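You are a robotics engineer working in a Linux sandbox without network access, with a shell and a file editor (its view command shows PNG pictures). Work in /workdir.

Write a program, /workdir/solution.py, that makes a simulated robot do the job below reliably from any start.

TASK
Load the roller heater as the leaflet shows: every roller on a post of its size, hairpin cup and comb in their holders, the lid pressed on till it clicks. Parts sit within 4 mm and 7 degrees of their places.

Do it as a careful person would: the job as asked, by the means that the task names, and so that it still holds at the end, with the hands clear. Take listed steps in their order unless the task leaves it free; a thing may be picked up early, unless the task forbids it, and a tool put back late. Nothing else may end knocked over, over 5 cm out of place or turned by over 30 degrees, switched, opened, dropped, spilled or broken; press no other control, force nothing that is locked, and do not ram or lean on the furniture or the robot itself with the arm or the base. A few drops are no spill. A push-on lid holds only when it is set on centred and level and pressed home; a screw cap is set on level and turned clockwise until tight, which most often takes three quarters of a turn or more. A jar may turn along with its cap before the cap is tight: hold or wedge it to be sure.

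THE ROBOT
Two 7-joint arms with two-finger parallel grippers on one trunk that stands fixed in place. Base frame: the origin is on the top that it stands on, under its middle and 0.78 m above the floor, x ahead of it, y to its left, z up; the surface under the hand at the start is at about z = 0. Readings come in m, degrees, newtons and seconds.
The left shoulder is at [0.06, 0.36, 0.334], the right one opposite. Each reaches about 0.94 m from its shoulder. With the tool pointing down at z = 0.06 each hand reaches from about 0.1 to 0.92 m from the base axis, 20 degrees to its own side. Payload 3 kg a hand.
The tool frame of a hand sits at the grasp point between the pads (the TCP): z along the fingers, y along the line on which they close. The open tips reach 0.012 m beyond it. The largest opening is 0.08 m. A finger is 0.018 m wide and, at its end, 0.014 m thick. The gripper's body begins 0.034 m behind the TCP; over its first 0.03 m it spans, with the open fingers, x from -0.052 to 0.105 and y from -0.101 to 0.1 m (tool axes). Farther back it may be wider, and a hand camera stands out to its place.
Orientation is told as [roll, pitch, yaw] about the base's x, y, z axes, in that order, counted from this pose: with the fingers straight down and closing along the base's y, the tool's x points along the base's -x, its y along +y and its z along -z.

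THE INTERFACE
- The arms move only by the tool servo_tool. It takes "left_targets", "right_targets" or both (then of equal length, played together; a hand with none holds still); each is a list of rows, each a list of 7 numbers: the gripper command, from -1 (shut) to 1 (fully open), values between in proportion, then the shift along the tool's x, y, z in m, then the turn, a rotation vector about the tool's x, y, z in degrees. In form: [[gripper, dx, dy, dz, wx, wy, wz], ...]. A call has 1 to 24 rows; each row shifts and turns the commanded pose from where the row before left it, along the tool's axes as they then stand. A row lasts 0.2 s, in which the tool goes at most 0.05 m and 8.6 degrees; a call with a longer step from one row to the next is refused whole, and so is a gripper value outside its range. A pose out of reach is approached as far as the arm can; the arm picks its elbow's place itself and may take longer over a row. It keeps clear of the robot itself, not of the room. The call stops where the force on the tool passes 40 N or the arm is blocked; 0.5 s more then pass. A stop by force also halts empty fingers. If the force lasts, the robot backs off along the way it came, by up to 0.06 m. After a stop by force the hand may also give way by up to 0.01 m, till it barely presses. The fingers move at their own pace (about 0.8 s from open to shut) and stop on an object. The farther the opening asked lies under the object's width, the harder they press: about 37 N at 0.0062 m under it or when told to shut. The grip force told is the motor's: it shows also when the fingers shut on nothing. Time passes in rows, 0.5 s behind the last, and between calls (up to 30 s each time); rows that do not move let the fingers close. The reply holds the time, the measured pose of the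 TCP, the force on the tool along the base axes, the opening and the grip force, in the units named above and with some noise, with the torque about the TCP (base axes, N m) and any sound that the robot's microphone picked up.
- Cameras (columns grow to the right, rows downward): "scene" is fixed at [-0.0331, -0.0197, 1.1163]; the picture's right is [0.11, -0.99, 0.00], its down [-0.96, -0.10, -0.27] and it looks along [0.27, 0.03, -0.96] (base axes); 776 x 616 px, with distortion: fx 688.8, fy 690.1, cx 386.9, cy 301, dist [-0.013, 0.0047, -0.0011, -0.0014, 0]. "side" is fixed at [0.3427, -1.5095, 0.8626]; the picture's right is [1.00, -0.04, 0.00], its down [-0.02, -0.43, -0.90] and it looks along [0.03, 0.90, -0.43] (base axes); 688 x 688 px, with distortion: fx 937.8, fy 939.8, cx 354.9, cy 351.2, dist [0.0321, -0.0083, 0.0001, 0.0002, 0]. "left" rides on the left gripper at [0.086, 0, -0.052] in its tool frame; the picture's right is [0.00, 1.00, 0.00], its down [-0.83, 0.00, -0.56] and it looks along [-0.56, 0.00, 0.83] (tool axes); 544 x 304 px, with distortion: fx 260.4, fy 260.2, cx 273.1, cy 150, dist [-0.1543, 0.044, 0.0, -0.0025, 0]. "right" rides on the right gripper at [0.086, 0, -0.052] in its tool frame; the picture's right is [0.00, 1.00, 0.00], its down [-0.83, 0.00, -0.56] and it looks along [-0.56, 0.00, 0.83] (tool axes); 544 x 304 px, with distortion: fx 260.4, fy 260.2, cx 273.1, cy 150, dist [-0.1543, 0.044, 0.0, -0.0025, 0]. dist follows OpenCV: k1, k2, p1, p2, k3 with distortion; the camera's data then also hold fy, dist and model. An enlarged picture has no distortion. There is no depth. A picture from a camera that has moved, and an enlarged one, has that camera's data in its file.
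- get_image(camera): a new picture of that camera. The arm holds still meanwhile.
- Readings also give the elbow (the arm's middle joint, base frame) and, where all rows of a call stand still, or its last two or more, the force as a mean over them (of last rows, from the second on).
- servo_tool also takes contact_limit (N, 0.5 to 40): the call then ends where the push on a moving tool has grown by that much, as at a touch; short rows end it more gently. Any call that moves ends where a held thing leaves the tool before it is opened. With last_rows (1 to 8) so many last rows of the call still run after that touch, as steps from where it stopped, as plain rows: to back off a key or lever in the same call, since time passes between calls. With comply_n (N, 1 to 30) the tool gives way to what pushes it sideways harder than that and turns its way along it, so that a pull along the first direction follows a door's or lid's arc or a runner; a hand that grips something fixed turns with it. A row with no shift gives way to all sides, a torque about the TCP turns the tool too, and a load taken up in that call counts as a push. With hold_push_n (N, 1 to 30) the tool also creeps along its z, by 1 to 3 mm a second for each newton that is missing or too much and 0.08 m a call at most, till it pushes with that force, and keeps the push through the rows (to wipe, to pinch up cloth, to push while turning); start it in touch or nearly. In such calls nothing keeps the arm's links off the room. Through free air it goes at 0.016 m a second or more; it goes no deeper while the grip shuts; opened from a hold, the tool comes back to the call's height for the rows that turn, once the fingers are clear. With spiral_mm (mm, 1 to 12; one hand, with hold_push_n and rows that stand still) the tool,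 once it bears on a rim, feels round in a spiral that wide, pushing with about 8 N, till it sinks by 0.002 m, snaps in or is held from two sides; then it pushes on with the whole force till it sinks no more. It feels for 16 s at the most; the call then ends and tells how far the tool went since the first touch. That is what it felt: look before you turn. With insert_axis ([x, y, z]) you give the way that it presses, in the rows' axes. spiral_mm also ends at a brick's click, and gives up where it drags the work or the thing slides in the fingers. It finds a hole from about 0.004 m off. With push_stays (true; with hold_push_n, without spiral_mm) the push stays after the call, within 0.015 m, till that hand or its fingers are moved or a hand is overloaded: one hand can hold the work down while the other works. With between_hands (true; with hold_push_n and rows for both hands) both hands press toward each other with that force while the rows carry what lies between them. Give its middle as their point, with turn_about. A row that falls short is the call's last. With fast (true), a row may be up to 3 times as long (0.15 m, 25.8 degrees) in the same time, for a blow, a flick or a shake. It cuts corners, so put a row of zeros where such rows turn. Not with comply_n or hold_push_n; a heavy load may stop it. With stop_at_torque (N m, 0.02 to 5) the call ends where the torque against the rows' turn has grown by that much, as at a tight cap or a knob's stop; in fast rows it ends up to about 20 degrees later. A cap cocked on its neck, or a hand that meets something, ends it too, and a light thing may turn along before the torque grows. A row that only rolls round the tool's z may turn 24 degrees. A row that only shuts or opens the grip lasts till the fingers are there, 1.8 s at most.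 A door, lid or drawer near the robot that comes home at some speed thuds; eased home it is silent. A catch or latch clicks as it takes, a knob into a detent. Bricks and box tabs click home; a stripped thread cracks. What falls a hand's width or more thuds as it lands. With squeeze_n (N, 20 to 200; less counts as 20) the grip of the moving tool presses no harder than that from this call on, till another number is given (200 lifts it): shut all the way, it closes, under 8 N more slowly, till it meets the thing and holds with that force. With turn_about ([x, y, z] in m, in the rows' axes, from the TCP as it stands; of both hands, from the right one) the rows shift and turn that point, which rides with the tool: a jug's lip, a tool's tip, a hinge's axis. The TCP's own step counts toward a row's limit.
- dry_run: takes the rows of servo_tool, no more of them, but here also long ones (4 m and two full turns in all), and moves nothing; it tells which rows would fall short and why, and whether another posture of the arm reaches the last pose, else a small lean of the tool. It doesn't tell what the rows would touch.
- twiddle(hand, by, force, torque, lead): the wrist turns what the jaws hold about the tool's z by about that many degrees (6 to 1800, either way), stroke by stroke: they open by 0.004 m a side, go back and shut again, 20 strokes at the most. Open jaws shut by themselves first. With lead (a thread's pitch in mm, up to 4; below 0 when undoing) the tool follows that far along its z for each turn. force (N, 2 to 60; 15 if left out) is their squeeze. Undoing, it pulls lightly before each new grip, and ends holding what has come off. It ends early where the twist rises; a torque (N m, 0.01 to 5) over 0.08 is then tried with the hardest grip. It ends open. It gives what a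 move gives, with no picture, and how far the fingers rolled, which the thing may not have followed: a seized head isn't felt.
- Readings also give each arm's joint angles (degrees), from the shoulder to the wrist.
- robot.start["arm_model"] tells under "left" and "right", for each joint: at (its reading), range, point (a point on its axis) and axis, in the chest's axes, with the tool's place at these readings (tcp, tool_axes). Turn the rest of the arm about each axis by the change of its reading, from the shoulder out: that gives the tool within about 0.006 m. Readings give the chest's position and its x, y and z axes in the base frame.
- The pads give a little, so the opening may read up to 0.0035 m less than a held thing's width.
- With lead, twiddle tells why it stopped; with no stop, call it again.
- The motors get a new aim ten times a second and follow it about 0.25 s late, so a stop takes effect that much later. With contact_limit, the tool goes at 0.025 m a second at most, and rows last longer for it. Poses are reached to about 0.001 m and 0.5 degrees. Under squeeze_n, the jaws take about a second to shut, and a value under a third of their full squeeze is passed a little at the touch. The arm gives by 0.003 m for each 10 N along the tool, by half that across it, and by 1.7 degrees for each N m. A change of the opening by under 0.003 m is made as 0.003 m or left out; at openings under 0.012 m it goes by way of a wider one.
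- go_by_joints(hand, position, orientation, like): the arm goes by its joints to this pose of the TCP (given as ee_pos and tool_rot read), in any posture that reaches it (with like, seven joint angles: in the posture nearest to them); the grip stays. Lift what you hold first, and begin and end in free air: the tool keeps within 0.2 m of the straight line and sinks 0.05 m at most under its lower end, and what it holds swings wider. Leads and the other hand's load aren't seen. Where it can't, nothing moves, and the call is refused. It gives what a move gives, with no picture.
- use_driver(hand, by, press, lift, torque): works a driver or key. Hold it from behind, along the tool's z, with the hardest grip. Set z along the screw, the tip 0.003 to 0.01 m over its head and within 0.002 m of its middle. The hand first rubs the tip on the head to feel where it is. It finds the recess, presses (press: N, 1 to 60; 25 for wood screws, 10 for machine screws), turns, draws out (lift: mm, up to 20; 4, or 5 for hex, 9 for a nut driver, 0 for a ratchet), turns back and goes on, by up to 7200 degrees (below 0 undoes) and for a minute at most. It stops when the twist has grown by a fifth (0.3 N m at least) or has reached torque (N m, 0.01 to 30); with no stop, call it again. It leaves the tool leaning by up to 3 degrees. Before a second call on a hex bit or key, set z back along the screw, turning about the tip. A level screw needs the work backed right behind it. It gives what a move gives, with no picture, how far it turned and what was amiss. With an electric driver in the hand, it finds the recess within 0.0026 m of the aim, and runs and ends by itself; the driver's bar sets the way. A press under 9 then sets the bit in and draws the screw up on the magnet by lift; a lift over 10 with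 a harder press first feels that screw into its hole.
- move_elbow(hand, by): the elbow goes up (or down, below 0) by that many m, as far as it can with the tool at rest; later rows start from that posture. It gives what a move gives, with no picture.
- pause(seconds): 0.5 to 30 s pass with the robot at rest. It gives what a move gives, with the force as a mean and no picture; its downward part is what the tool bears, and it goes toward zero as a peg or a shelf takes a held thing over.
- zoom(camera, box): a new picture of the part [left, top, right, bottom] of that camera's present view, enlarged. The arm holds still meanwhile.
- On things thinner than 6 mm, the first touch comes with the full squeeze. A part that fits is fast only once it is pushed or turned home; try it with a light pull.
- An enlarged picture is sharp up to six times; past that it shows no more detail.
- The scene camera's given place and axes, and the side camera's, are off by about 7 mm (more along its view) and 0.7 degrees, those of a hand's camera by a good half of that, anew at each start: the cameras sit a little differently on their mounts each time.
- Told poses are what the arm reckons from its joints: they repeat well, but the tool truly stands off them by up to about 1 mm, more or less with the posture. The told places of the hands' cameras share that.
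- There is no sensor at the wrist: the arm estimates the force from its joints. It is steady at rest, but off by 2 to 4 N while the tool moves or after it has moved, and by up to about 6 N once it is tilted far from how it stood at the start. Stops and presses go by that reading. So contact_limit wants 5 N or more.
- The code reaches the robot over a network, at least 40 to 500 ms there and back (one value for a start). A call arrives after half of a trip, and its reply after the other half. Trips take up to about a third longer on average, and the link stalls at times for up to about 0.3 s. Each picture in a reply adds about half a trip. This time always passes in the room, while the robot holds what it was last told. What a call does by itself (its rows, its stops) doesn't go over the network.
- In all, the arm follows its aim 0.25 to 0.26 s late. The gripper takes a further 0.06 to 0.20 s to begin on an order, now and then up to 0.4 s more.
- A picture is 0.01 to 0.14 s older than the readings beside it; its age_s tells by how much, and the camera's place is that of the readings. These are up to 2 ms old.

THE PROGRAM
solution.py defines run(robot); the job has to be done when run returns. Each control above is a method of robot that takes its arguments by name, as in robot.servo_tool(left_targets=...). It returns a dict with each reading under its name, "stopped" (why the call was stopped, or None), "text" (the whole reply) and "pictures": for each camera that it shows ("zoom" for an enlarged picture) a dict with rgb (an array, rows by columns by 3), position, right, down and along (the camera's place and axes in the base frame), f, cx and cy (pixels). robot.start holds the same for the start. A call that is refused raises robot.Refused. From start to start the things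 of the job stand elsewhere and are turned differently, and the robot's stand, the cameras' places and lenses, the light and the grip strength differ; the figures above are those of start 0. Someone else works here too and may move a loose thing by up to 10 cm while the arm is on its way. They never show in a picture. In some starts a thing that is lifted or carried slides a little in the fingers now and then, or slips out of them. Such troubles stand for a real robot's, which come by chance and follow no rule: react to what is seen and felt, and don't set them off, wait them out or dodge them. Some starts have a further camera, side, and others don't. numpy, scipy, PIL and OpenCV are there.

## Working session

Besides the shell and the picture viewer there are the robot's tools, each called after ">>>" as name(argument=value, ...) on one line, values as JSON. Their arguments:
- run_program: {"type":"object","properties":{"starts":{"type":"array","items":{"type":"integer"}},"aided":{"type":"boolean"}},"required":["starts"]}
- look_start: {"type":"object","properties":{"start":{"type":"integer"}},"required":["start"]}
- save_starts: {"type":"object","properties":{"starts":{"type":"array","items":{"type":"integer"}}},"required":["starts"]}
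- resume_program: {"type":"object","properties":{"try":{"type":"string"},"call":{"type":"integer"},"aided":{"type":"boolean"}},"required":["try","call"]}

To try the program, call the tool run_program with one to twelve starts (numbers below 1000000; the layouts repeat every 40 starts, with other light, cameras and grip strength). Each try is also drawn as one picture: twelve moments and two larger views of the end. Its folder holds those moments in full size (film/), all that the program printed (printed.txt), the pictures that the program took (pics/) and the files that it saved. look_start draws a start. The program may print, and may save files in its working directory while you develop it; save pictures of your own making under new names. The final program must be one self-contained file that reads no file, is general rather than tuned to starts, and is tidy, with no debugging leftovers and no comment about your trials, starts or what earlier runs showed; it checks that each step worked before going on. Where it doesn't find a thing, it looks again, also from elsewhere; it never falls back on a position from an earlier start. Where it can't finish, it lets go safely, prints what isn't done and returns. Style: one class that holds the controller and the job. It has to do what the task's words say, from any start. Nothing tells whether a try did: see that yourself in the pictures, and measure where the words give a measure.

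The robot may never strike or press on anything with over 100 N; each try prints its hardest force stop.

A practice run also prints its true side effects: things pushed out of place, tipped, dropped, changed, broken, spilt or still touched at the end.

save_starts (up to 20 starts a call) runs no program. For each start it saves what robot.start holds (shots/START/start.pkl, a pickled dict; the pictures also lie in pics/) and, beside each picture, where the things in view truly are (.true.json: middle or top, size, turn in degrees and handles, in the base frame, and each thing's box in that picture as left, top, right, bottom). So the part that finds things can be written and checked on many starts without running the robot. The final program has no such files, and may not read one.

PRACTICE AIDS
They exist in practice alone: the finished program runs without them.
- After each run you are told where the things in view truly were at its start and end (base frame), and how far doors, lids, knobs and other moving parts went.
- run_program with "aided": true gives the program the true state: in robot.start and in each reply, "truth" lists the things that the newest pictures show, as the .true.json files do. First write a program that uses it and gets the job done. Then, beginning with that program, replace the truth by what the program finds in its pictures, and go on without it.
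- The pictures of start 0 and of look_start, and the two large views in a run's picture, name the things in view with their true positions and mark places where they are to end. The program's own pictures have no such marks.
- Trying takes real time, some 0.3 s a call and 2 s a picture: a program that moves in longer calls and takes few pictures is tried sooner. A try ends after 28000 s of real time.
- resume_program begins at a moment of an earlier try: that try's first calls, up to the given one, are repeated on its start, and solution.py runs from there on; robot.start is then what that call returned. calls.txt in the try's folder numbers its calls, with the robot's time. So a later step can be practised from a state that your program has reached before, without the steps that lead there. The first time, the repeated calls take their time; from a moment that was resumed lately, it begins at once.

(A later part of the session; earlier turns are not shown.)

>>> run_program(starts=[219,220,223,224,227,228,229,230,231,232,233,235])

```text
start 219: the program ran to its end; ended at 665 s after 427 calls; force stops 0; side effects: none; picture: runs/025_start219/film.png
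truly, at the start (base frame, m): roller heater middle [0.345, 0.09, 0.052], turned -90.0 degrees; large hair roller middle [0.246, -0.345, 0.04], turned 24.0 degrees; large hair roller middle [0.332, -0.105, 0.04], turned -90.0 degrees; large hair roller middle [0.404, -0.177, 0.04], turned -90.0 degrees; large hair roller middle [0.476, -0.105, 0.04], turned -90.0 degrees; medium hair roller middle [0.26, -0.105, 0.04], turned -90.0 degrees; medium hair roller middle [0.17, -0.236, 0.016], turned 80.0 degrees; medium hair roller middle [0.424, -0.336, 0.04], turned -5.0 degrees; small hair roller middle [0.174, 0.083, 0.012], turned -93.0 degrees; small hair roller middle [0.332, -0.177, 0.04], turned -90.0 degrees; small hair roller middle [0.404, -0.105, 0.04], turned -90.0 degrees; hairpin cup middle [0.404, -0.249, 0.032], turned -90.0 degrees; setting comb middle [0.26, 0.37, 0.029], turned -90.0 degrees; clear heater lid middle [0.405, 0.392, 0.062], turned -90.0 degrees; iron heat dial middle [0.495, -0.435, 0.085], turned to 0.0 degrees (shut 0.0, open 270.0); leaflet middle [0.66, 0.09, 0.133], turned -90.0 degrees
truly, at the end (base frame, m): roller heater middle [0.345, 0.09, 0.052], turned -90.0 degrees; large hair roller middle [0.417, -0.004, 0.081], turned 99.0 degrees; large hair roller middle [0.417, 0.183, 0.081], turned -90.0 degrees; large hair roller middle [0.417, 0.121, 0.081], turned -74.0 degrees; large hair roller middle [0.418, 0.06, 0.081], turned -45.0 degrees; medium hair roller middle [0.364, 0.126, 0.081], turned -137.0 degrees; medium hair roller middle [0.363, 0.07, 0.081], turned 139.0 degrees; medium hair roller middle [0.364, 0.184, 0.081], turned 84.0 degrees; small hair roller middle [0.312, 0.069, 0.081], turned -122.0 degrees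; small hair roller middle [0.312, 0.127, 0.081], turned -31.0 degrees; small hair roller middle [0.312, 0.183, 0.081], turned -72.0 degrees; hairpin cup middle [0.337, 0.005, 0.073], turned -42.0 degrees; setting comb middle [0.259, 0.136, 0.063], turned -90.0 degrees; clear heater lid middle [0.367, 0.09, 0.096], turned 90.0 degrees; case lid middle [0.639, -0.8, 0.282], turned to 102.0 degrees (shut 0.0, open 102.0)
truly, parts that move: iron heat dial turns from 0 (shut) to 270 (open) degrees: 0 at the start, 0 to 0 on the way, 0 at the end; case lid turns from 0 (shut) to 102 (open) degrees: 102 at the start, 102 to 102 on the way, 102 at the end
Setback: the medium part is not as it was
The heater is loaded and its lid has clicked.

start 220: the program ran to its end; ended at 563 s after 378 calls; force stops 1, the hardest at 40 N; side effects: none; picture: runs/025_start220/film.png
truly, at the start (base frame, m): roller heater middle [0.345, 0.09, 0.052], turned -90.0 degrees; large hair roller middle [0.26, -0.249, 0.04], turned -90.0 degrees; large hair roller middle [0.332, -0.105, 0.04], turned -90.0 degrees; large hair roller middle [0.404, -0.177, 0.04], turned -90.0 degrees; large hair roller middle [0.476, -0.105, 0.04], turned -90.0 degrees; medium hair roller middle [0.26, -0.105, 0.04], turned -90.0 degrees; medium hair roller middle [0.242, -0.343, 0.04], turned -11.0 degrees; medium hair roller middle [0.476, -0.177, 0.04], turned -90.0 degrees; small hair roller middle [0.196, -0.119, 0.031], turned -178.0 degrees; small hair roller middle [0.332, -0.177, 0.04], turned -90.0 degrees; small hair roller middle [0.404, -0.105, 0.04], turned -90.0 degrees; hairpin cup middle [0.404, -0.249, 0.032], turned -90.0 degrees; setting comb middle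 [0.26, 0.37, 0.029], turned -90.0 degrees; clear heater lid middle [0.405, 0.392, 0.062], turned -90.0 degrees; leaflet middle [0.66, 0.09, 0.133], turned -90.0 degrees; iron heat dial middle [0.495, -0.435, 0.085], turned to 0.0 degrees (shut 0.0, open 270.0)
truly, at the end (base frame, m): roller heater middle [0.345, 0.09, 0.052], turned -90.0 degrees; large hair roller middle [0.418, 0.183, 0.081], turned 0.0 degrees; large hair roller middle [0.417, 0.121, 0.081], turned 0.0 degrees; large hair roller middle [0.417, 0.059, 0.081], turned -75.0 degrees; large hair roller middle [0.417, -0.004, 0.081], turned -90.0 degrees; medium hair roller middle [0.364, 0.182, 0.081], turned -15.0 degrees; medium hair roller middle [0.364, 0.125, 0.081], turned 108.0 degrees; medium hair roller middle [0.363, 0.068, 0.081], turned 45.0 degrees; small hair roller middle [0.312, 0.125, 0.081], turned -88.0 degrees; small hair roller middle [0.312, 0.069, 0.081], turned -15.0 degrees; small hair roller middle [0.312, 0.182, 0.081], turned -89.0 degrees; hairpin cup middle [0.337, 0.004, 0.073], turned -45.0 degrees; setting comb middle [0.259, 0.136, 0.063], turned -90.0 degrees; clear heater lid middle [0.367, 0.09, 0.096], turned 90.0 degrees; case lid middle [0.639, -0.8, 0.282], turned to 102.0 degrees (shut 0.0, open 102.0)
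truly, parts that move: iron heat dial turns from 0 (shut) to 270 (open) degrees: 0 at the start, 0 to 0 on the way, 0 at the end; case lid turns from 0 (shut) to 102 (open) degrees: 102 at the start, 102 to 102 on the way, 102 at the end
The heater is loaded and its lid has clicked.

start 223: the program ran to its end; ended at 756 s after 454 calls; force stops 0; side effects: none; picture: runs/025_start223/film.png
truly, at the start (base frame, m): roller heater middle [0.291, 0.0, 0.052], turned -89.0 degrees; large hair roller middle [0.211, -0.34, 0.04], turned -89.0 degrees; large hair roller middle [0.281, -0.195, 0.04], turned -89.0 degrees; large hair roller middle [0.354, -0.266, 0.04], turned -89.0 degrees; large hair roller middle [0.425, -0.193, 0.04], turned -89.0 degrees; medium hair roller middle [0.209, -0.196, 0.04], turned -89.0 degrees; medium hair roller middle [0.283, -0.339, 0.04], turned -89.0 degrees; medium hair roller middle [0.426, -0.265, 0.04], turned -89.0 degrees; small hair roller middle [0.21, -0.268, 0.04], turned -89.0 degrees; small hair roller middle [0.282, -0.267, 0.04], turned -89.0 degrees; small hair roller middle [0.353, -0.194, 0.04], turned -89.0 degrees; hairpin cup middle [0.355, -0.338, 0.032], turned -89.0 degrees; setting comb middle [0.202, 0.279, 0.029], turned -89.0 degrees; clear heater lid middle [0.346, 0.303, 0.062], turned -89.0 degrees; leaflet middle [0.66, -0.01, 0.133], turned -90.0 degrees; iron heat dial middle [0.495, -0.535, 0.085], turned to 0.0 degrees (shut 0.0, open 270.0)
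truly, at the end (base frame, m): roller heater middle [0.291, 0.0, 0.052], turned -89.0 degrees; large hair roller middle [0.362, 0.095, 0.081], turned 1.0 degrees; large hair roller middle [0.364, -0.03, 0.081], turned -88.0 degrees; large hair roller middle [0.364, 0.032, 0.081], turned -88.0 degrees; large hair roller middle [0.365, -0.092, 0.081], turned -59.0 degrees; medium hair roller middle [0.309, 0.036, 0.081], turned -14.0 degrees; medium hair roller middle [0.308, 0.093, 0.081], turned 1.0 degrees; medium hair roller middle [0.31, -0.021, 0.081], turned 46.0 degrees; small hair roller middle [0.258, 0.035, 0.081], turned -13.0 degrees; small hair roller middle [0.257, 0.092, 0.081], turned -14.0 degrees; small hair roller middle [0.258, -0.022, 0.081], turned -73.0 degrees; hairpin cup middle [0.285, -0.086, 0.073], turned -120.0 degrees; setting comb middle [0.205, 0.043, 0.063], turned -89.0 degrees; clear heater lid middle [0.409, 0.316, 0.061], turned -89.0 degrees
truly, parts that move: iron heat dial turns from 0 (shut) to 270 (open) degrees: 0 at the start, 0 to 0 on the way, 0 at the end
Setback: the lid part is not as it was
Setback: the lid part is not as it was
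Setback: the lid part is not as it was
Setback: the lid part is not as it was
Setback: the lid part is not as it was
Setback: the lid part is not as it was
Setback: the lid part is not as it was
Setback: the lid part is not as it was
Not loaded: lid (1)

start 224: the program ran to its end; ended at 643 s after 420 calls; force stops 0; side effects: none; picture: runs/025_start224/film.png
truly, at the start (base frame, m): roller heater middle [0.345, -0.01, 0.052], turned -90.0 degrees; large hair roller middle [0.26, -0.349, 0.04], turned -90.0 degrees; large hair roller middle [0.332, -0.205, 0.04], turned -90.0 degrees; large hair roller middle [0.404, -0.277, 0.04], turned -90.0 degrees; large hair roller middle [0.476, -0.205, 0.04], turned -90.0 degrees; medium hair roller middle [0.165, -0.116, 0.016], turned 93.0 degrees; medium hair roller middle [0.36, -0.445, 0.04], turned 170.0 degrees; medium hair roller middle [0.476, -0.277, 0.04], turned -90.0 degrees; small hair roller middle [0.196, -0.367, 0.031], turned 91.0 degrees; small hair roller middle [0.178, -0.277, 0.012], turned -96.0 degrees; small hair roller middle [0.404, -0.205, 0.04], turned -90.0 degrees; hairpin cup middle [0.404, -0.349, 0.032], turned -90.0 degrees; setting comb middle [0.26, 0.27, 0.029], turned -90.0 degrees; clear heater lid middle [0.405, 0.292, 0.062], turned -90.0 degrees; leaflet middle [0.66, -0.01, 0.133], turned -90.0 degrees; iron heat dial middle [0.495, -0.535, 0.085], turned to 0.0 degrees (shut 0.0, open 270.0)
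truly, at the end (base frame, m): roller heater middle [0.345, -0.01, 0.052], turned -90.0 degrees; large hair roller middle [0.418, -0.042, 0.081], turned -15.0 degrees; large hair roller middle [0.418, 0.083, 0.081], turned -60.0 degrees; large hair roller middle [0.417, 0.021, 0.081], turned -75.0 degrees; large hair roller middle [0.418, -0.104, 0.081], turned -30.0 degrees; medium hair roller middle [0.364, -0.031, 0.081], turned 144.0 degrees; medium hair roller middle [0.364, 0.025, 0.081], turned 35.0 degrees; medium hair roller middle [0.363, 0.083, 0.081], turned -75.0 degrees; small hair roller middle [0.311, -0.031, 0.081], turned -103.0 degrees; small hair roller middle [0.312, 0.026, 0.081], turned 57.0 degrees; small hair roller middle [0.313, 0.082, 0.081], turned -74.0 degrees; hairpin cup middle [0.337, -0.096, 0.073], turned -44.0 degrees; setting comb middle [0.259, 0.034, 0.063], turned -90.0 degrees; clear heater lid middle [0.367, -0.01, 0.096], turned -90.0 degrees
truly, parts that move: iron heat dial turns from 0 (shut) to 270 (open) degrees: 0 at the start, 0 to 0 on the way, 0 at the end; middle table drawer slides from 0 (shut) to 340 (open) mm: 0 at the start, 0 to 0 on the way, 0 at the end
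  CAUGHT small
  CAUGHT small
  CAUGHT small
  CAUGHT small
The heater is loaded and its lid has clicked.

start 227: the program ran to its end; ended at 922 s after 540 calls; force stops 0; side effects: none; picture: runs/025_start227/film.png
truly, at the start (base frame, m): roller heater middle [0.345, -0.01, 0.052], turned -90.0 degrees; large hair roller middle [0.26, -0.349, 0.04], turned -90.0 degrees; large hair roller middle [0.332, -0.205, 0.04], turned -90.0 degrees; large hair roller middle [0.404, -0.277, 0.04], turned -90.0 degrees; large hair roller middle [0.476, -0.205, 0.04], turned -90.0 degrees; medium hair roller middle [0.372, -0.442, 0.04], turned 22.0 degrees; medium hair roller middle [0.332, -0.349, 0.04], turned -90.0 degrees; medium hair roller middle [0.476, -0.277, 0.04], turned -90.0 degrees; small hair roller middle [0.175, -0.284, 0.012], turned -96.0 degrees; small hair roller middle [0.17, -0.116, 0.012], turned 90.0 degrees; small hair roller middle [0.404, -0.205, 0.04], turned -90.0 degrees; hairpin cup middle [0.404, -0.349, 0.032], turned -90.0 degrees; setting comb middle [0.26, 0.27, 0.029], turned -90.0 degrees; clear heater lid middle [0.405, 0.292, 0.062], turned -90.0 degrees; leaflet middle [0.66, -0.01, 0.133], turned -90.0 degrees; iron heat dial middle [0.495, -0.535, 0.085], turned to 0.0 degrees (shut 0.0, open 270.0)
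truly, at the end (base frame, m): roller heater middle [0.345, -0.01, 0.052], turned -90.0 degrees; large hair roller middle [0.418, 0.083, 0.081], turned 15.0 degrees; large hair roller middle [0.418, -0.041, 0.081], turned -75.0 degrees; large hair roller middle [0.418, 0.02, 0.081], turned -74.0 degrees; large hair roller middle [0.417, -0.103, 0.081], turned -90.0 degrees; medium hair roller middle [0.364, -0.032, 0.081], turned 54.0 degrees; medium hair roller middle [0.364, 0.083, 0.081], turned 0.0 degrees; medium hair roller middle [0.363, 0.027, 0.081], turned -135.0 degrees; small hair roller middle [0.313, -0.031, 0.081], turned 117.0 degrees; small hair roller middle [0.313, 0.026, 0.081], turned 118.0 degrees; small hair roller middle [0.312, 0.083, 0.081], turned -90.0 degrees; hairpin cup middle [0.337, -0.097, 0.073], turned -88.0 degrees; setting comb middle [0.26, 0.034, 0.063], turned -90.0 degrees; clear heater lid middle [0.367, -0.01, 0.096], turned -90.0 degrees
truly, parts that move: iron heat dial turns from 0 (shut) to 270 (open) degrees: 0 at the start, 0 to 0 on the way, 0 at the end
Setback: the medium part slipped out of the right hand
Setback: the right hand ended 19 mm from its goal (stopped in row 5 (right hand): the held thing left the tool; the commanded pose is now the measured one)
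Setback: the medium part slipped out of the right hand
The heater is loaded and its lid has clicked.

start 228: the program ran to its end; ended at 712 s after 404 calls; force stops 0; side effects: none; picture: runs/025_start228/film.png
truly, at the start (base frame, m): roller heater middle [0.345, 0.14, 0.052], turned -90.0 degrees; large hair roller middle [0.26, -0.199, 0.04], turned -90.0 degrees; large hair roller middle [0.332, -0.055, 0.04], turned -90.0 degrees; large hair roller middle [0.404, -0.127, 0.04], turned -90.0 degrees; large hair roller middle [0.476, -0.055, 0.04], turned -90.0 degrees; medium hair roller middle [0.168, -0.109, 0.016], turned -87.0 degrees; medium hair roller middle [0.358, -0.295, 0.04], turned 161.0 degrees; medium hair roller middle [0.476, -0.127, 0.04], turned -90.0 degrees; small hair roller middle [0.26, -0.127, 0.04], turned -90.0 degrees; small hair roller middle [0.332, -0.127, 0.04], turned -90.0 degrees; small hair roller middle [0.173, -0.017, 0.012], turned -90.0 degrees; hairpin cup middle [0.404, -0.199, 0.032], turned -90.0 degrees; setting comb middle [0.26, 0.42, 0.029], turned -90.0 degrees; clear heater lid middle [0.405, 0.442, 0.062], turned -90.0 degrees; leaflet middle [0.66, 0.14, 0.133], turned -90.0 degrees; iron heat dial middle [0.495, -0.385, 0.085], turned to 0.0 degrees (shut 0.0, open 270.0)
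truly, at the end (base frame, m): roller heater middle [0.345, 0.14, 0.052], turned -90.0 degrees; large hair roller middle [0.418, 0.233, 0.081], turned -31.0 degrees; large hair roller middle [0.417, 0.171, 0.081], turned 0.0 degrees; large hair roller middle [0.418, 0.047, 0.081], turned -60.0 degrees; large hair roller middle [0.418, 0.11, 0.081], turned -90.0 degrees; medium hair roller middle [0.363, 0.12, 0.081], turned 82.0 degrees; medium hair roller middle [0.364, 0.234, 0.081], turned -110.0 degrees; medium hair roller middle [0.364, 0.177, 0.081], turned 45.0 degrees; small hair roller middle [0.313, 0.12, 0.081], turned -31.0 degrees; small hair roller middle [0.313, 0.234, 0.081], turned -90.0 degrees; small hair roller middle [0.313, 0.176, 0.081], turned -32.0 degrees; hairpin cup middle [0.337, 0.054, 0.073], turned -43.0 degrees; setting comb middle [0.26, 0.184, 0.063], turned -90.0 degrees; clear heater lid middle [0.367, 0.14, 0.096], turned 90.0 degrees; case lid middle [0.639, -0.75, 0.282], turned to 102.0 degrees (shut 0.0, open 102.0)
truly, parts that move: iron heat dial turns from 0 (shut) to 270 (open) degrees: 0 at the start, 0 to 0 on the way, 0 at the end; case lid turns from 0 (shut) to 102 (open) degrees: 102 at the start, 102 to 102 on the way, 102 at the end
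The heater is loaded and its lid has clicked.

start 229: the program ran to its end; ended at 598 s after 377 calls; force stops 0; side effects: none; picture: runs/025_start229/film.png
truly, at the start (base frame, m): roller heater middle [0.345, 0.09, 0.052], turned -90.0 degrees; large hair roller middle [0.26, -0.249, 0.04], turned -90.0 degrees; large hair roller middle [0.332, -0.105, 0.04], turned -90.0 degrees; large hair roller middle [0.404, -0.177, 0.04], turned -90.0 degrees; large hair roller middle [0.476, -0.105, 0.04], turned -90.0 degrees; medium hair roller middle [0.26, -0.105, 0.04], turned -90.0 degrees; medium hair roller middle [0.332, -0.249, 0.04], turned -90.0 degrees; medium hair roller middle [0.389, -0.338, 0.04], turned -30.0 degrees; small hair roller middle [0.195, -0.039, 0.031], turned -136.0 degrees; small hair roller middle [0.317, -0.339, 0.04], turned 137.0 degrees; small hair roller middle [0.404, -0.105, 0.04], turned -90.0 degrees; hairpin cup middle [0.404, -0.249, 0.032], turned -90.0 degrees; setting comb middle [0.26, 0.37, 0.029], turned -90.0 degrees; clear heater lid middle [0.405, 0.392, 0.062], turned -90.0 degrees; leaflet middle [0.673, 0.089, 0.133], turned -90.0 degrees; iron heat dial middle [0.495, -0.435, 0.085], turned to 0.0 degrees (shut 0.0, open 270.0)
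truly, at the end (base frame, m): roller heater middle [0.345, 0.09, 0.052], turned -90.0 degrees; large hair roller middle [0.418, 0.058, 0.081], turned -30.0 degrees; large hair roller middle [0.418, 0.184, 0.081], turned -89.0 degrees; large hair roller middle [0.417, 0.121, 0.081], turned -74.0 degrees; large hair roller middle [0.417, -0.003, 0.081], turned -30.0 degrees; medium hair roller middle [0.364, 0.069, 0.081], turned -30.0 degrees; medium hair roller middle [0.363, 0.182, 0.081], turned -15.0 degrees; medium hair roller middle [0.364, 0.126, 0.081], turned 16.0 degrees; small hair roller middle [0.312, 0.127, 0.081], turned -31.0 degrees; small hair roller middle [0.313, 0.068, 0.081], turned -163.0 degrees; small hair roller middle [0.313, 0.183, 0.081], turned 16.0 degrees; hairpin cup middle [0.337, 0.003, 0.073], turned -45.0 degrees; setting comb middle [0.259, 0.136, 0.063], turned -90.0 degrees; clear heater lid middle [0.367, 0.09, 0.096], turned 90.0 degrees; case lid middle [0.639, -0.8, 0.282], turned to 102.0 degrees (shut 0.0, open 102.0)
truly, parts that move: iron heat dial turns from 0 (shut) to 270 (open) degrees: 0 at the start, 0 to 0 on the way, 0 at the end; case lid turns from 0 (shut) to 102 (open) degrees: 102 at the start, 102 to 102 on the way, 102 at the end; middle table drawer slides from 0 (shut) to 340 (open) mm: 0 at the start, 0 to 0 on the way, 0 at the end
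The heater is loaded and its lid has clicked.

start 230: the program ran to its end; ended at 639 s after 414 calls; force stops 0; side effects: none; picture: runs/025_start230/film.png
truly, at the start (base frame, m): roller heater middle [0.345, -0.01, 0.052], turned -90.0 degrees; large hair roller middle [0.26, -0.349, 0.04], turned -90.0 degrees; large hair roller middle [0.164, -0.186, 0.02], turned 84.0 degrees; large hair roller middle [0.404, -0.277, 0.04], turned -90.0 degrees; large hair roller middle [0.476, -0.205, 0.04], turned -90.0 degrees; medium hair roller middle [0.167, -0.259, 0.016], turned -101.0 degrees; medium hair roller middle [0.366, -0.44, 0.04], turned -39.0 degrees; medium hair roller middle [0.476, -0.277, 0.04], turned -90.0 degrees; small hair roller middle [0.441, -0.435, 0.04], turned 37.0 degrees; small hair roller middle [0.196, -0.084, 0.031], turned 136.0 degrees; small hair roller middle [0.404, -0.205, 0.04], turned -90.0 degrees; hairpin cup middle [0.404, -0.349, 0.032], turned -90.0 degrees; setting comb middle [0.26, 0.27, 0.029], turned -90.0 degrees; clear heater lid middle [0.405, 0.292, 0.062], turned -90.0 degrees; leaflet middle [0.66, -0.01, 0.133], turned -90.0 degrees; iron heat dial middle [0.495, -0.535, 0.085], turned to 0.0 degrees (shut 0.0, open 270.0)
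truly, at the end (base frame, m): roller heater middle [0.345, -0.01, 0.052], turned -90.0 degrees; large hair roller middle [0.418, 0.083, 0.081], turned 61.0 degrees; large hair roller middle [0.416, -0.102, 0.081], turned 15.0 degrees; large hair roller middle [0.418, 0.021, 0.081], turned -75.0 degrees; large hair roller middle [0.416, -0.042, 0.081], turned -90.0 degrees; medium hair roller middle [0.364, -0.031, 0.081], turned 45.0 degrees; medium hair roller middle [0.364, 0.084, 0.081], turned 81.0 degrees; medium hair roller middle [0.363, 0.027, 0.081], turned -135.0 degrees; small hair roller middle [0.312, -0.031, 0.081], turned 157.0 degrees; small hair roller middle [0.313, 0.084, 0.081], turned 90.0 degrees; small hair roller middle [0.312, 0.026, 0.081], turned -89.0 degrees; hairpin cup middle [0.337, -0.096, 0.073], turned -42.0 degrees; setting comb middle [0.26, 0.034, 0.063], turned -90.0 degrees; clear heater lid middle [0.367, -0.01, 0.096], turned -90.0 degrees
truly, parts that move: iron heat dial turns from 0 (shut) to 270 (open) degrees: 0 at the start, 0 to 0 on the way, 0 at the end
  CAUGHT small
The heater is loaded and its lid has clicked.

start 231: the program ran to its end; ended at 664 s after 444 calls; force stops 0; side effects: none; picture: runs/025_start231/film.png
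truly, at the start (base frame, m): roller heater middle [0.353, 0.097, 0.052], turned -90.0 degrees; large hair roller middle [0.267, -0.242, 0.04], turned -90.0 degrees; large hair roller middle [0.339, -0.098, 0.04], turned -90.0 degrees; large hair roller middle [0.411, -0.17, 0.04], turned -90.0 degrees; large hair roller middle [0.483, -0.098, 0.04], turned -90.0 degrees; medium hair roller middle [0.267, -0.098, 0.04], turned -90.0 degrees; medium hair roller middle [0.186, -0.286, 0.016], turned -87.0 degrees; medium hair roller middle [0.483, -0.17, 0.04], turned -90.0 degrees; small hair roller middle [0.165, -0.102, 0.031], turned 72.0 degrees; small hair roller middle [0.339, -0.17, 0.04], turned -90.0 degrees; small hair roller middle [0.352, -0.329, 0.04], turned 88.0 degrees; hairpin cup middle [0.411, -0.242, 0.032], turned -90.0 degrees; setting comb middle [0.268, 0.377, 0.029], turned -90.0 degrees; clear heater lid middle [0.413, 0.399, 0.062], turned -90.0 degrees; iron heat dial middle [0.495, -0.435, 0.085], turned to 0.0 degrees (shut 0.0, open 270.0); leaflet middle [0.66, 0.09, 0.133], turned -90.0 degrees
truly, at the end (base frame, m): roller heater middle [0.353, 0.097, 0.052], turned -90.0 degrees; large hair roller middle [0.424, 0.191, 0.081], turned 30.0 degrees; large hair roller middle [0.424, 0.129, 0.081], turned -75.0 degrees; large hair roller middle [0.424, 0.067, 0.081], turned -74.0 degrees; large hair roller middle [0.425, 0.005, 0.081], turned -105.0 degrees; medium hair roller middle [0.37, 0.191, 0.081], turned 0.0 degrees; medium hair roller middle [0.37, 0.077, 0.081], turned -2.0 degrees; medium hair roller middle [0.37, 0.134, 0.081], turned 45.0 degrees; small hair roller middle [0.319, 0.134, 0.081], turned 118.0 degrees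; small hair roller middle [0.319, 0.076, 0.081], turned -30.0 degrees; small hair roller middle [0.319, 0.191, 0.081], turned 148.0 degrees; hairpin cup middle [0.345, 0.011, 0.073], turned -46.0 degrees; setting comb middle [0.266, 0.141, 0.063], turned -90.0 degrees; clear heater lid middle [0.472, 0.411, 0.061], turned -90.0 degrees; case lid middle [0.639, -0.8, 0.282], turned to 102.0 degrees (shut 0.0, open 102.0)
truly, parts that move: iron heat dial turns from 0 (shut) to 270 (open) degrees: 0 at the start, 0 to 0 on the way, 0 at the end; case lid turns from 0 (shut) to 102 (open) degrees: 102 at the start, 102 to 102 on the way, 102 at the end
Setback: the lid part is not as it was
Setback: the lid part is not as it was
Setback: the lid part is not as it was
Setback: the lid part is not as it was
Setback: the lid part is not as it was
Setback: the lid part is not as it was
Setback: the lid part is not as it was
Setback: the lid part is not as it was
Not loaded: lid (1)

start 232: the program ran to its end; ended at 703 s after 415 calls; force stops 0; side effects: none; picture: runs/025_start232/film.png
truly, at the start (base frame, m): roller heater middle [0.345, 0.09, 0.052], turned -90.0 degrees; large hair roller middle [0.26, -0.249, 0.04], turned -90.0 degrees; large hair roller middle [0.332, -0.105, 0.04], turned -90.0 degrees; large hair roller middle [0.404, -0.177, 0.04], turned -90.0 degrees; large hair roller middle [0.476, -0.105, 0.04], turned -90.0 degrees; medium hair roller middle [0.172, 0.072, 0.016], turned -97.0 degrees; medium hair roller middle [0.332, -0.249, 0.04], turned -90.0 degrees; medium hair roller middle [0.306, -0.349, 0.04], turned -156.0 degrees; small hair roller middle [0.171, -0.085, 0.012], turned -91.0 degrees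; small hair roller middle [0.332, -0.177, 0.04], turned -90.0 degrees; small hair roller middle [0.179, 0.005, 0.012], turned -91.0 degrees; hairpin cup middle [0.404, -0.249, 0.032], turned -90.0 degrees; setting comb middle [0.26, 0.37, 0.029], turned -90.0 degrees; clear heater lid middle [0.405, 0.392, 0.062], turned -90.0 degrees; leaflet middle [0.66, 0.09, 0.133], turned -90.0 degrees; iron heat dial middle [0.495, -0.435, 0.085], turned to 0.0 degrees (shut 0.0, open 270.0)
truly, at the end (base frame, m): roller heater middle [0.345, 0.09, 0.052], turned -90.0 degrees; large hair roller middle [0.417, 0.183, 0.081], turned 15.0 degrees; large hair roller middle [0.417, 0.121, 0.081], turned -75.0 degrees; large hair roller middle [0.417, 0.059, 0.081], turned -75.0 degrees; large hair roller middle [0.417, -0.003, 0.081], turned -45.0 degrees; medium hair roller middle [0.364, 0.069, 0.081], turned 3.0 degrees; medium hair roller middle [0.363, 0.183, 0.081], turned -15.0 degrees; medium hair roller middle [0.364, 0.126, 0.081], turned -111.0 degrees; small hair roller middle [0.313, 0.183, 0.081], turned 104.0 degrees; small hair roller middle [0.312, 0.126, 0.081], turned -15.0 degrees; small hair roller middle [0.312, 0.069, 0.081], turned -9.0 degrees; hairpin cup middle [0.337, 0.004, 0.073], turned -42.0 degrees; setting comb middle [0.26, 0.136, 0.063], turned -90.0 degrees; clear heater lid middle [0.367, 0.09, 0.096], turned 90.0 degrees; case lid middle [0.639, -0.8, 0.282], turned to 102.0 degrees (shut 0.0, open 102.0)
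truly, parts that move: iron heat dial turns from 0 (shut) to 270 (open) degrees: 0 at the start, 0 to 0 on the way, 0 at the end; case lid turns from 0 (shut) to 102 (open) degrees: 102 at the start, 102 to 102 on the way, 102 at the end
The heater is loaded and its lid has clicked.

start 233: the program ran to its end; ended at 1111 s after 599 calls; force stops 1, the hardest at 40 N; side effects: none; picture: runs/025_start233/film.png
truly, at the start (base frame, m): roller heater middle [0.345, 0.09, 0.052], turned -90.0 degrees; large hair roller middle [0.26, -0.249, 0.04], turned -90.0 degrees; large hair roller middle [0.332, -0.105, 0.04], turned -90.0 degrees; large hair roller middle [0.404, -0.177, 0.04], turned -90.0 degrees; large hair roller middle [0.476, -0.105, 0.04], turned -90.0 degrees; medium hair roller middle [0.229, -0.344, 0.04], turned -39.0 degrees; medium hair roller middle [0.163, -0.261, 0.016], turned 83.0 degrees; medium hair roller middle [0.476, -0.177, 0.04], turned -90.0 degrees; small hair roller middle [0.174, -0.038, 0.012], turned -92.0 degrees; small hair roller middle [0.296, -0.346, 0.04], turned -97.0 degrees; small hair roller middle [0.404, -0.105, 0.04], turned -90.0 degrees; hairpin cup middle [0.404, -0.249, 0.032], turned -90.0 degrees; setting comb middle [0.26, 0.37, 0.029], turned -90.0 degrees; clear heater lid middle [0.405, 0.392, 0.062], turned -90.0 degrees; leaflet middle [0.66, 0.09, 0.133], turned -90.0 degrees; iron heat dial middle [0.495, -0.435, 0.085], turned to 0.0 degrees (shut 0.0, open 270.0)
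truly, at the end (base frame, m): roller heater middle [0.345, 0.09, 0.052], turned -90.0 degrees; large hair roller middle [0.418, -0.004, 0.081], turned -60.0 degrees; large hair roller middle [0.417, 0.059, 0.081], turned -90.0 degrees; large hair roller middle [0.418, 0.121, 0.081], turned -75.0 degrees; large hair roller middle [0.417, 0.182, 0.081], turned -90.0 degrees; medium hair roller middle [0.363, 0.183, 0.081], turned -84.0 degrees; medium hair roller middle [0.364, 0.069, 0.081], turned -63.0 degrees; medium hair roller middle [0.363, 0.126, 0.081], turned 45.0 degrees; small hair roller middle [0.313, 0.069, 0.081], turned 89.0 degrees; small hair roller middle [0.312, 0.126, 0.081], turned -52.0 degrees; small hair roller middle [0.312, 0.182, 0.081], turned -75.0 degrees; hairpin cup middle [0.4, -0.328, 0.031], turned -6.0 degrees; setting comb middle [0.26, 0.136, 0.063], turned -90.0 degrees; clear heater lid middle [0.282, -0.207, 0.062], turned -90.0 degrees; case lid middle [0.639, -0.8, 0.282], turned to 102.0 degrees (shut 0.0, open 102.0)
truly, parts that move: iron heat dial turns from 0 (shut) to 270 (open) degrees: 0 at the start, 0 to 0 on the way, 0 at the end; case lid turns from 0 (shut) to 102 (open) degrees: 102 at the start, 102 to 102 on the way, 102 at the end; left hasp turns from 0 (shut) to 100 (open) degrees: 100 at the start, 100 to 100 on the way, 100 at the end
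Setback: the medium part slipped out of the left hand
Setback: the right hand ended 1 mm from its goal (stopped in row 5 (right hand): the held thing left the tool; the commanded pose is now the measured one)
Setback: the left hand ended 9 mm from its goal (None)
Setback: the left hand ended 6 mm from its goal (stopped in row 1 (left hand): the force on the tool changed by as much as was asked; the commanded pose now lie
Setback: the lid part is not as it was
Setback: the lid part is not as it was
Setback: the lid part is not as it was
Setback: the lid part is not as it was
Setback: the lid part is not as it was
Setback: the lid part is not as it was
Setback: the lid part is not as it was
Setback: the lid part is not as it was
Not loaded: cup (1), lid (1)

start 235: the program ran to its end; ended at 612 s after 399 calls; force stops 0; side effects: none; picture: runs/025_start235/film.png
truly, at the start (base frame, m): roller heater middle [0.345, -0.01, 0.052], turned -90.0 degrees; large hair roller middle [0.26, -0.349, 0.04], turned -90.0 degrees; large hair roller middle [0.332, -0.205, 0.04], turned -90.0 degrees; large hair roller middle [0.404, -0.277, 0.04], turned -90.0 degrees; large hair roller middle [0.476, -0.205, 0.04], turned -90.0 degrees; medium hair roller middle [0.168, -0.182, 0.016], turned 102.0 degrees; medium hair roller middle [0.372, -0.441, 0.04], turned 22.0 degrees; medium hair roller middle [0.476, -0.277, 0.04], turned -90.0 degrees; small hair roller middle [0.264, -0.435, 0.04], turned -125.0 degrees; small hair roller middle [0.332, -0.277, 0.04], turned -90.0 degrees; small hair roller middle [0.197, -0.347, 0.031], turned 21.0 degrees; hairpin cup middle [0.404, -0.349, 0.032], turned -90.0 degrees; setting comb middle [0.26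, 0.27, 0.029], turned -90.0 degrees; clear heater lid middle [0.405, 0.292, 0.062], turned -90.0 degrees; leaflet middle [0.66, -0.01, 0.133], turned -90.0 degrees; iron heat dial middle [0.495, -0.535, 0.085], turned to 0.0 degrees (shut 0.0, open 270.0)
truly, at the end (base frame, m): roller heater middle [0.345, -0.01, 0.052], turned -90.0 degrees; large hair roller middle [0.417, 0.022, 0.081], turned 0.0 degrees; large hair roller middle [0.417, 0.084, 0.081], turned -15.0 degrees; large hair roller middle [0.417, -0.04, 0.081], turned -75.0 degrees; large hair roller middle [0.418, -0.102, 0.081], turned -90.0 degrees; medium hair roller middle [0.363, -0.03, 0.081], turned 82.0 degrees; medium hair roller middle [0.363, 0.084, 0.081], turned 128.0 degrees; medium hair roller middle [0.364, 0.027, 0.081], turned -135.0 degrees; small hair roller middle [0.311, -0.031, 0.081], turned -50.0 degrees; small hair roller middle [0.313, 0.084, 0.081], turned 0.0 degrees; small hair roller middle [0.311, 0.026, 0.081], turned 36.0 degrees; hairpin cup middle [0.336, -0.097, 0.073], turned -44.0 degrees; setting comb middle [0.259, 0.034, 0.063], turned -90.0 degrees; clear heater lid middle [0.367, -0.01, 0.096], turned -90.0 degrees
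truly, parts that move: iron heat dial turns from 0 (shut) to 270 (open) degrees: 0 at the start, 0 to 0 on the way, 0 at the end; left hasp turns from 0 (shut) to 100 (open) degrees: 100 at the start, 100 to 100 on the way, 100 at the end
The heater is loaded and its lid has clicked.
```

```bash
cd /workdir; for s in 223 231; do echo == $s; grep -vE "^  #" runs/025_start$s/log.txt | tail -48 | head -26 | cut -c1-170; done; echo == 233; grep -vE "^  #|SNAP" runs/025_start233/log.txt | tail -150 | cut -c1-170
```

```text
== 223
TAKE lid [0.4113 0.3153 0.0531]  right 0.9 0.0282 
  SNAP 109 right take lid
  SIGHT lid moved [-0.3  3.2 -0.1] err  [0.56 0.75]
  SNAP 110 right take lid
Setback: the lid part is not as it was
SURVEY shots 111 114 missing {} seated 12
TAKE lid [0.4113 0.3153 0.053 ]  left 1.2 0.0282 
  SNAP 115 left take lid
  SIGHT lid moved [0.1 0.  0.1] err  [0.54 0.75]
  SNAP 116 left take lid
Setback: the lid part is not as it was
SURVEY shots 117 120 missing {} seated 12
TAKE lid [0.4113 0.3153 0.053 ]  left 1.0 0.0282 
  SNAP 121 left take lid
  SIGHT lid moved [0.5 2.2 0. ] err  [0.57 0.75]
  SNAP 122 left take lid
Setback: the lid part is not as it was
SURVEY shots 123 126 missing {} seated 12
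TAKE lid [0.4113 0.3153 0.053 ]  right 0.9 0.0282 
  SNAP 127 right take lid
  SIGHT lid moved [0.9 0.7 0.1] err  [0.53 0.75]
  SNAP 128 right take lid
Setback: the lid part is not as it was
SURVEY shots 129 132 missing {} seated 12
TAKE lid [0.4113 0.3153 0.053 ]  left 1.0 0.0282 
  SNAP 133 left take lid
== 231
TAKE lid [0.4673 0.4109 0.0526]  left 0.9 0.0349 
  SNAP 112 left take lid
  SIGHT lid moved [6.7 1.  0.1] err  [0.53 0.74]
  SNAP 113 left take lid
Setback: the lid part is not as it was
SURVEY shots 114 117 missing {} seated 12
TAKE lid [0.4702 0.4118 0.0526]  left 0.8 0.0321 
  SNAP 118 left take lid
  SIGHT lid moved [ 3.  -0.2  0.1] err  [0.59 0.74]
  SNAP 119 left take lid
Setback: the lid part is not as it was
SURVEY shots 120 123 missing {} seated 12
TAKE lid [0.4702 0.4118 0.0526]  left 0.9 0.0321 
  SNAP 124 left take lid
  SIGHT lid moved [ 4.1 -0.1  0.1] err  [0.54 0.74]
  SNAP 125 left take lid
Setback: the lid part is not as it was
SURVEY shots 126 129 missing {} seated 12
TAKE lid [0.4702 0.4118 0.0526]  left 0.8 0.0321 
  SNAP 130 left take lid
  SIGHT lid moved [ 3.3 -0.2  0. ] err  [0.57 0.75]
  SNAP 131 left take lid
Setback: the lid part is not as it was
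SURVEY shots 132 135 missing {} seated 12
TAKE lid [0.4702 0.4118 0.0526]  left 0.9 0.032 
  SNAP 136 left take lid
== 233
CALIB 10 [0.3447 0.0898 0.009 ] [-0.0002 -0.0002 -0.1162] mat [0.0297 0.0022 0.    ] {'scene': array([1.0097, 0.9964, 0.994 ]), 'right': array([0.9981, 1.0081, 0.9938]), 
SURVEY shots 15 19 missing {} seated 0
TAKE large [ 0.475  -0.1052  0.0405]  right 0.5 0.0162 
  SIGHT large moved [0.7 0.3 0.7] err  [0.94 1.  ]
  SIGHT large moved [ 0.3  0.  -0.3] err  [1. 1.]
SEAT right 0 0 0.6 0.0119
  LOAD large slid [0. 0. 0.] 0.0 err  [0.97 0.72]
SURVEY shots 23 26 missing {} seated 1
TAKE large [ 0.4028 -0.1769  0.0409]  right 1.0 0.0132 
  SIGHT large moved [ 0.7 -0.5  0.4] err  [0.94 1.  ]
  SIGHT large moved [0.1 0.2 0.1] err  [1. 1.]
SEAT right 1 0 1.2 0.0119
  LOAD large slid [0. 0. 0.] 0.0 err  [0.94 0.68]
SURVEY shots 30 33 missing {} seated 2
TAKE large [ 0.3307 -0.1049  0.0416]  right 1.6 0.0235 
  SIGHT large moved [ 0.8 -0.7 -0.1] err  [0.94 1.  ]
  SIGHT large moved [ 0.2  0.3 -0.4] err  [1. 1.]
SEAT right 2 0 1.6 0.0121
  LOAD large slid [0. 0. 0.] 0.0 err  [0.93 0.64]
SURVEY shots 37 40 missing {} seated 3
TAKE large [ 0.2585 -0.2485  0.042 ]  left 2.8 0.032 
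  SIGHT large moved [ 0.5  0.8 -0.5] err  [0.95 1.  ]
  SIGHT large moved [ 0.4 -0.8 -0.9] err  [0.97 1.  ]
SEAT left 3 0 2.1 0.0117
  LOAD large slid [0. 0. 0.] 0.0 err  [0.92 0.83]
SURVEY shots 44 47 missing {} seated 4
TAKE medium [ 0.2279 -0.3437  0.0407]  left 5.1 0.0185 
  SIGHT medium moved [ 0.4 -0.  -0.1] err  [0.98 1.  ]
  SIGHT medium moved [ 0.1 -0.2 -0.4] err  [1. 1.]
SEAT left 0 0 2.5 0.0107
  LOAD medium slid [0. 0. 0.] 0.0 err  [0.95 1.  ]
SURVEY shots 51 54 missing {} seated 5
TAKE medium [ 0.4743 -0.1769  0.0412]  right 1.3 0.0477 
  SIGHT medium moved [ 0.9 -0.1  0.2] err  [0.92 1.  ]
  SIGHT medium moved [ 0.3  0.  -0.2] err  [0.98 1.  ]
SEAT right 1 0 1.7 0.0106
  LOAD medium slid [0. 0. 0.] 0.0 err  [0.96 0.62]
SURVEY shots 58 61 missing {} seated 6
TAKE medium [ 0.1657 -0.2615  0.016 ] lying left 5.7 0.013 
  SIGHT medium moved [-1.   0.1 -0. ] err  [0.93 1.  ]
  SIGHT medium moved [-1.6  0.1  0. ] err  [0.99 1.  ]
MEET
Setback: the medium part slipped out of the left hand
  GONE medium [ 0.1631 -0.2614  0.016 ] None 0.0 err 
SURVEY shots 65 68 missing {} seated 6
TAKE medium [ 0.2698 -0.2372  0.025 ] lying left 6.1 0.0116 
  SIGHT medium moved [ 0.3 -0.2  0. ] err  [1. 1.]
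  SIGHT medium moved [-0.1  0.8  0. ] err  [1. 1.]
MEET
  LOAD medium slid [-0.8 -0.   0.4] 1.6 err  [0.96 1.  ]
SEAT right 2 0 2.1 0.011
  LOAD medium slid [0. 0. 0.] 0.0 err  [0.97 0.79]
SURVEY shots 75 78 missing {} seated 7
TAKE small [ 0.2957 -0.3467  0.0385]  left 3.1 0.0117 
  SIGHT small moved [-0.5  0.2  0.4] err  [1. 1.]
  SIGHT small moved [0.3 0.5 0.9] err  [1. 1.]
SEAT left 1 0 1.8 0.0101
  LOAD small slid [0. 0. 0.] 0.0 err  [0.92 1.  ]
SURVEY shots 82 85 missing {} seated 8
TAKE small [ 0.4027 -0.105   0.0413]  right 1.0 0.0221 
  SIGHT small moved [ 0.8 -0.3  0. ] err  [0.93 1.  ]
  SIGHT small moved [ 0.5  0.2 -1.1] err  [1. 1.]
SEAT right 0 0 1.3 0.0102
  LOAD small slid [0. 0. 0.] 0.0 err  [1.   0.68]
SURVEY shots 89 92 missing {} seated 9
TAKE small [ 0.1771 -0.0381  0.0123] lying left 5.9 0.0121 
  SIGHT small moved [-0.7  0.4 -0.2] err  [0.8 1. ]
  SIGHT small moved [-1.7  0.   0.4] err  [1. 1.]
MEET
  LOAD small slid [0. 0. 0.] 0.0 err  [0.93 1.  ]
SEAT right 2 0 2.1 0.0105
  LOAD small slid [-2.6 -0.  -0.7] 2.4 err  [1.   0.68]
SURVEY shots 99 102 missing {} seated 10
TAKE cup [ 0.4033 -0.2492  0.0323]  right 1.4 0.0231 
  SIGHT cup moved [0.8 0.1 0.1] err  [1. 1.]
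  SIGHT cup moved [ 0.   0.  -0.1] err  [1. 1.]
Setback: the right hand ended 1 mm from its goal (stopped in row 5 (right hand): the held thing left the tool; the commanded pose is now the measured one)
  GONE cup [ 0.4041 -0.249   0.0323] None 0.0 err 
SURVEY shots 105 109 missing {} seated 10
TAKE lid [0.4071 0.3926 0.0496]  left 5.1 0.0905 aside
  SIGHT lid moved [-1.8  2.5  1.1] err  [0.97 0.75]
  SIGHT lid moved [-0.3 -2.1  1.2] err  [0.94 0.64]
SETDOWN
Setback: the left hand ended 9 mm from its goal (None)
SETDOWN
Setback: the left hand ended 6 mm from its goal (stopped in row 1 (left hand): the force on the tool changed by as much as was asked; the commanded pose now lies on the r
SETDOWN
  GONE cup [0.3421 0.5029 0.032 ] None 0.02101195005883588 err 
  GONE cup [ 0.3334 -0.0343  0.073 ] None 0.01428628607133808 err 
  GONE cup [0.333  0.0095 0.073 ] None 0.3623181667894138 err 
  GONE cup [0.4078 0.2531 0.032 ] None 0.0 err 
  GONE cup [ 0.4093 -0.069   0.032 ] None 0.0 err 
SURVEY shots 112 133 missing {'cup': 1} seated 10
TAKE comb [0.2598 0.3713 0.029 ]  right 6.8 0.0298 
  SIGHT comb moved [ 0.3 -0.  -0. ] err  [0.96 1.  ]
  SIGHT comb moved [ 0.1 -0.  -0.1] err  [0.94 1.  ]
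SEAT right 0 0.003 2.8 0.0065
  LOAD comb slid [0. 0. 0.] 0.0 err  [1.   0.54]
  THREAD [0.5 1.9 3.7]
  COMBFIT [0.95 1.  ] [ 0.0177 -0.5763  0.0101] 0.0 None
  COMBFIT [0.05 1.  ] [-0.0006  1.3581  6.9993] 0.117 None
  COMBFIT [0.38 1.  ] [ 0.     -2.549   6.9983] -0.117 None
  GONE cup [0.4614 0.084  0.032 ] None 0.013043478260869565 err 
  REFUSED left [0.3984872745533414, 0.5969278448598212, 0.5308887223801994] go_by_joints was refused: it found no way there; nothing moved
  GONE cup [0.3333 0.0097 0.073 ] None 0.35328335565908187 err 
  GONE cup [ 0.4585 -0.0589  0.032 ] None 0.0 err 
SURVEY shots 138 155 missing {} seated 11
TAKE lid [ 0.2758 -0.2055  0.0664]  left 6.9 0.1099 aside
Setback: the lid part is not as it was
SURVEY shots 157 160 missing {} seated 11
TAKE lid [ 0.2758 -0.2055  0.0664]  left 6.9 0.1099 aside
Setback: the lid part is not as it was
SURVEY shots 162 165 missing {} seated 11
TAKE lid [ 0.2758 -0.2055  0.0664]  left 6.9 0.1099 aside
Setback: the lid part is not as it was
SURVEY shots 167 170 missing {} seated 11
TAKE lid [ 0.2758 -0.2055  0.0664]  left 6.9 0.1099 aside
Setback: the lid part is not as it was
SURVEY shots 172 175 missing {} seated 11
TAKE lid [ 0.2758 -0.2055  0.0664]  left 6.9 0.1099 aside
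Setback: the lid part is not as it was
SURVEY shots 177 180 missing {} seated 11
TAKE lid [ 0.2758 -0.2055  0.0664]  left 6.9 0.1099 aside
Setback: the lid part is not as it was
SURVEY shots 182 185 missing {} seated 11
TAKE lid [ 0.2758 -0.2055  0.0664]  left 6.9 0.1099 aside
Setback: the lid part is not as it was
SURVEY shots 187 190 missing {} seated 11
TAKE lid [ 0.2758 -0.2055  0.0664]  left 6.9 0.1099 aside
Setback: the lid part is not as it was
Not loaded: cup (1), lid (1)
```

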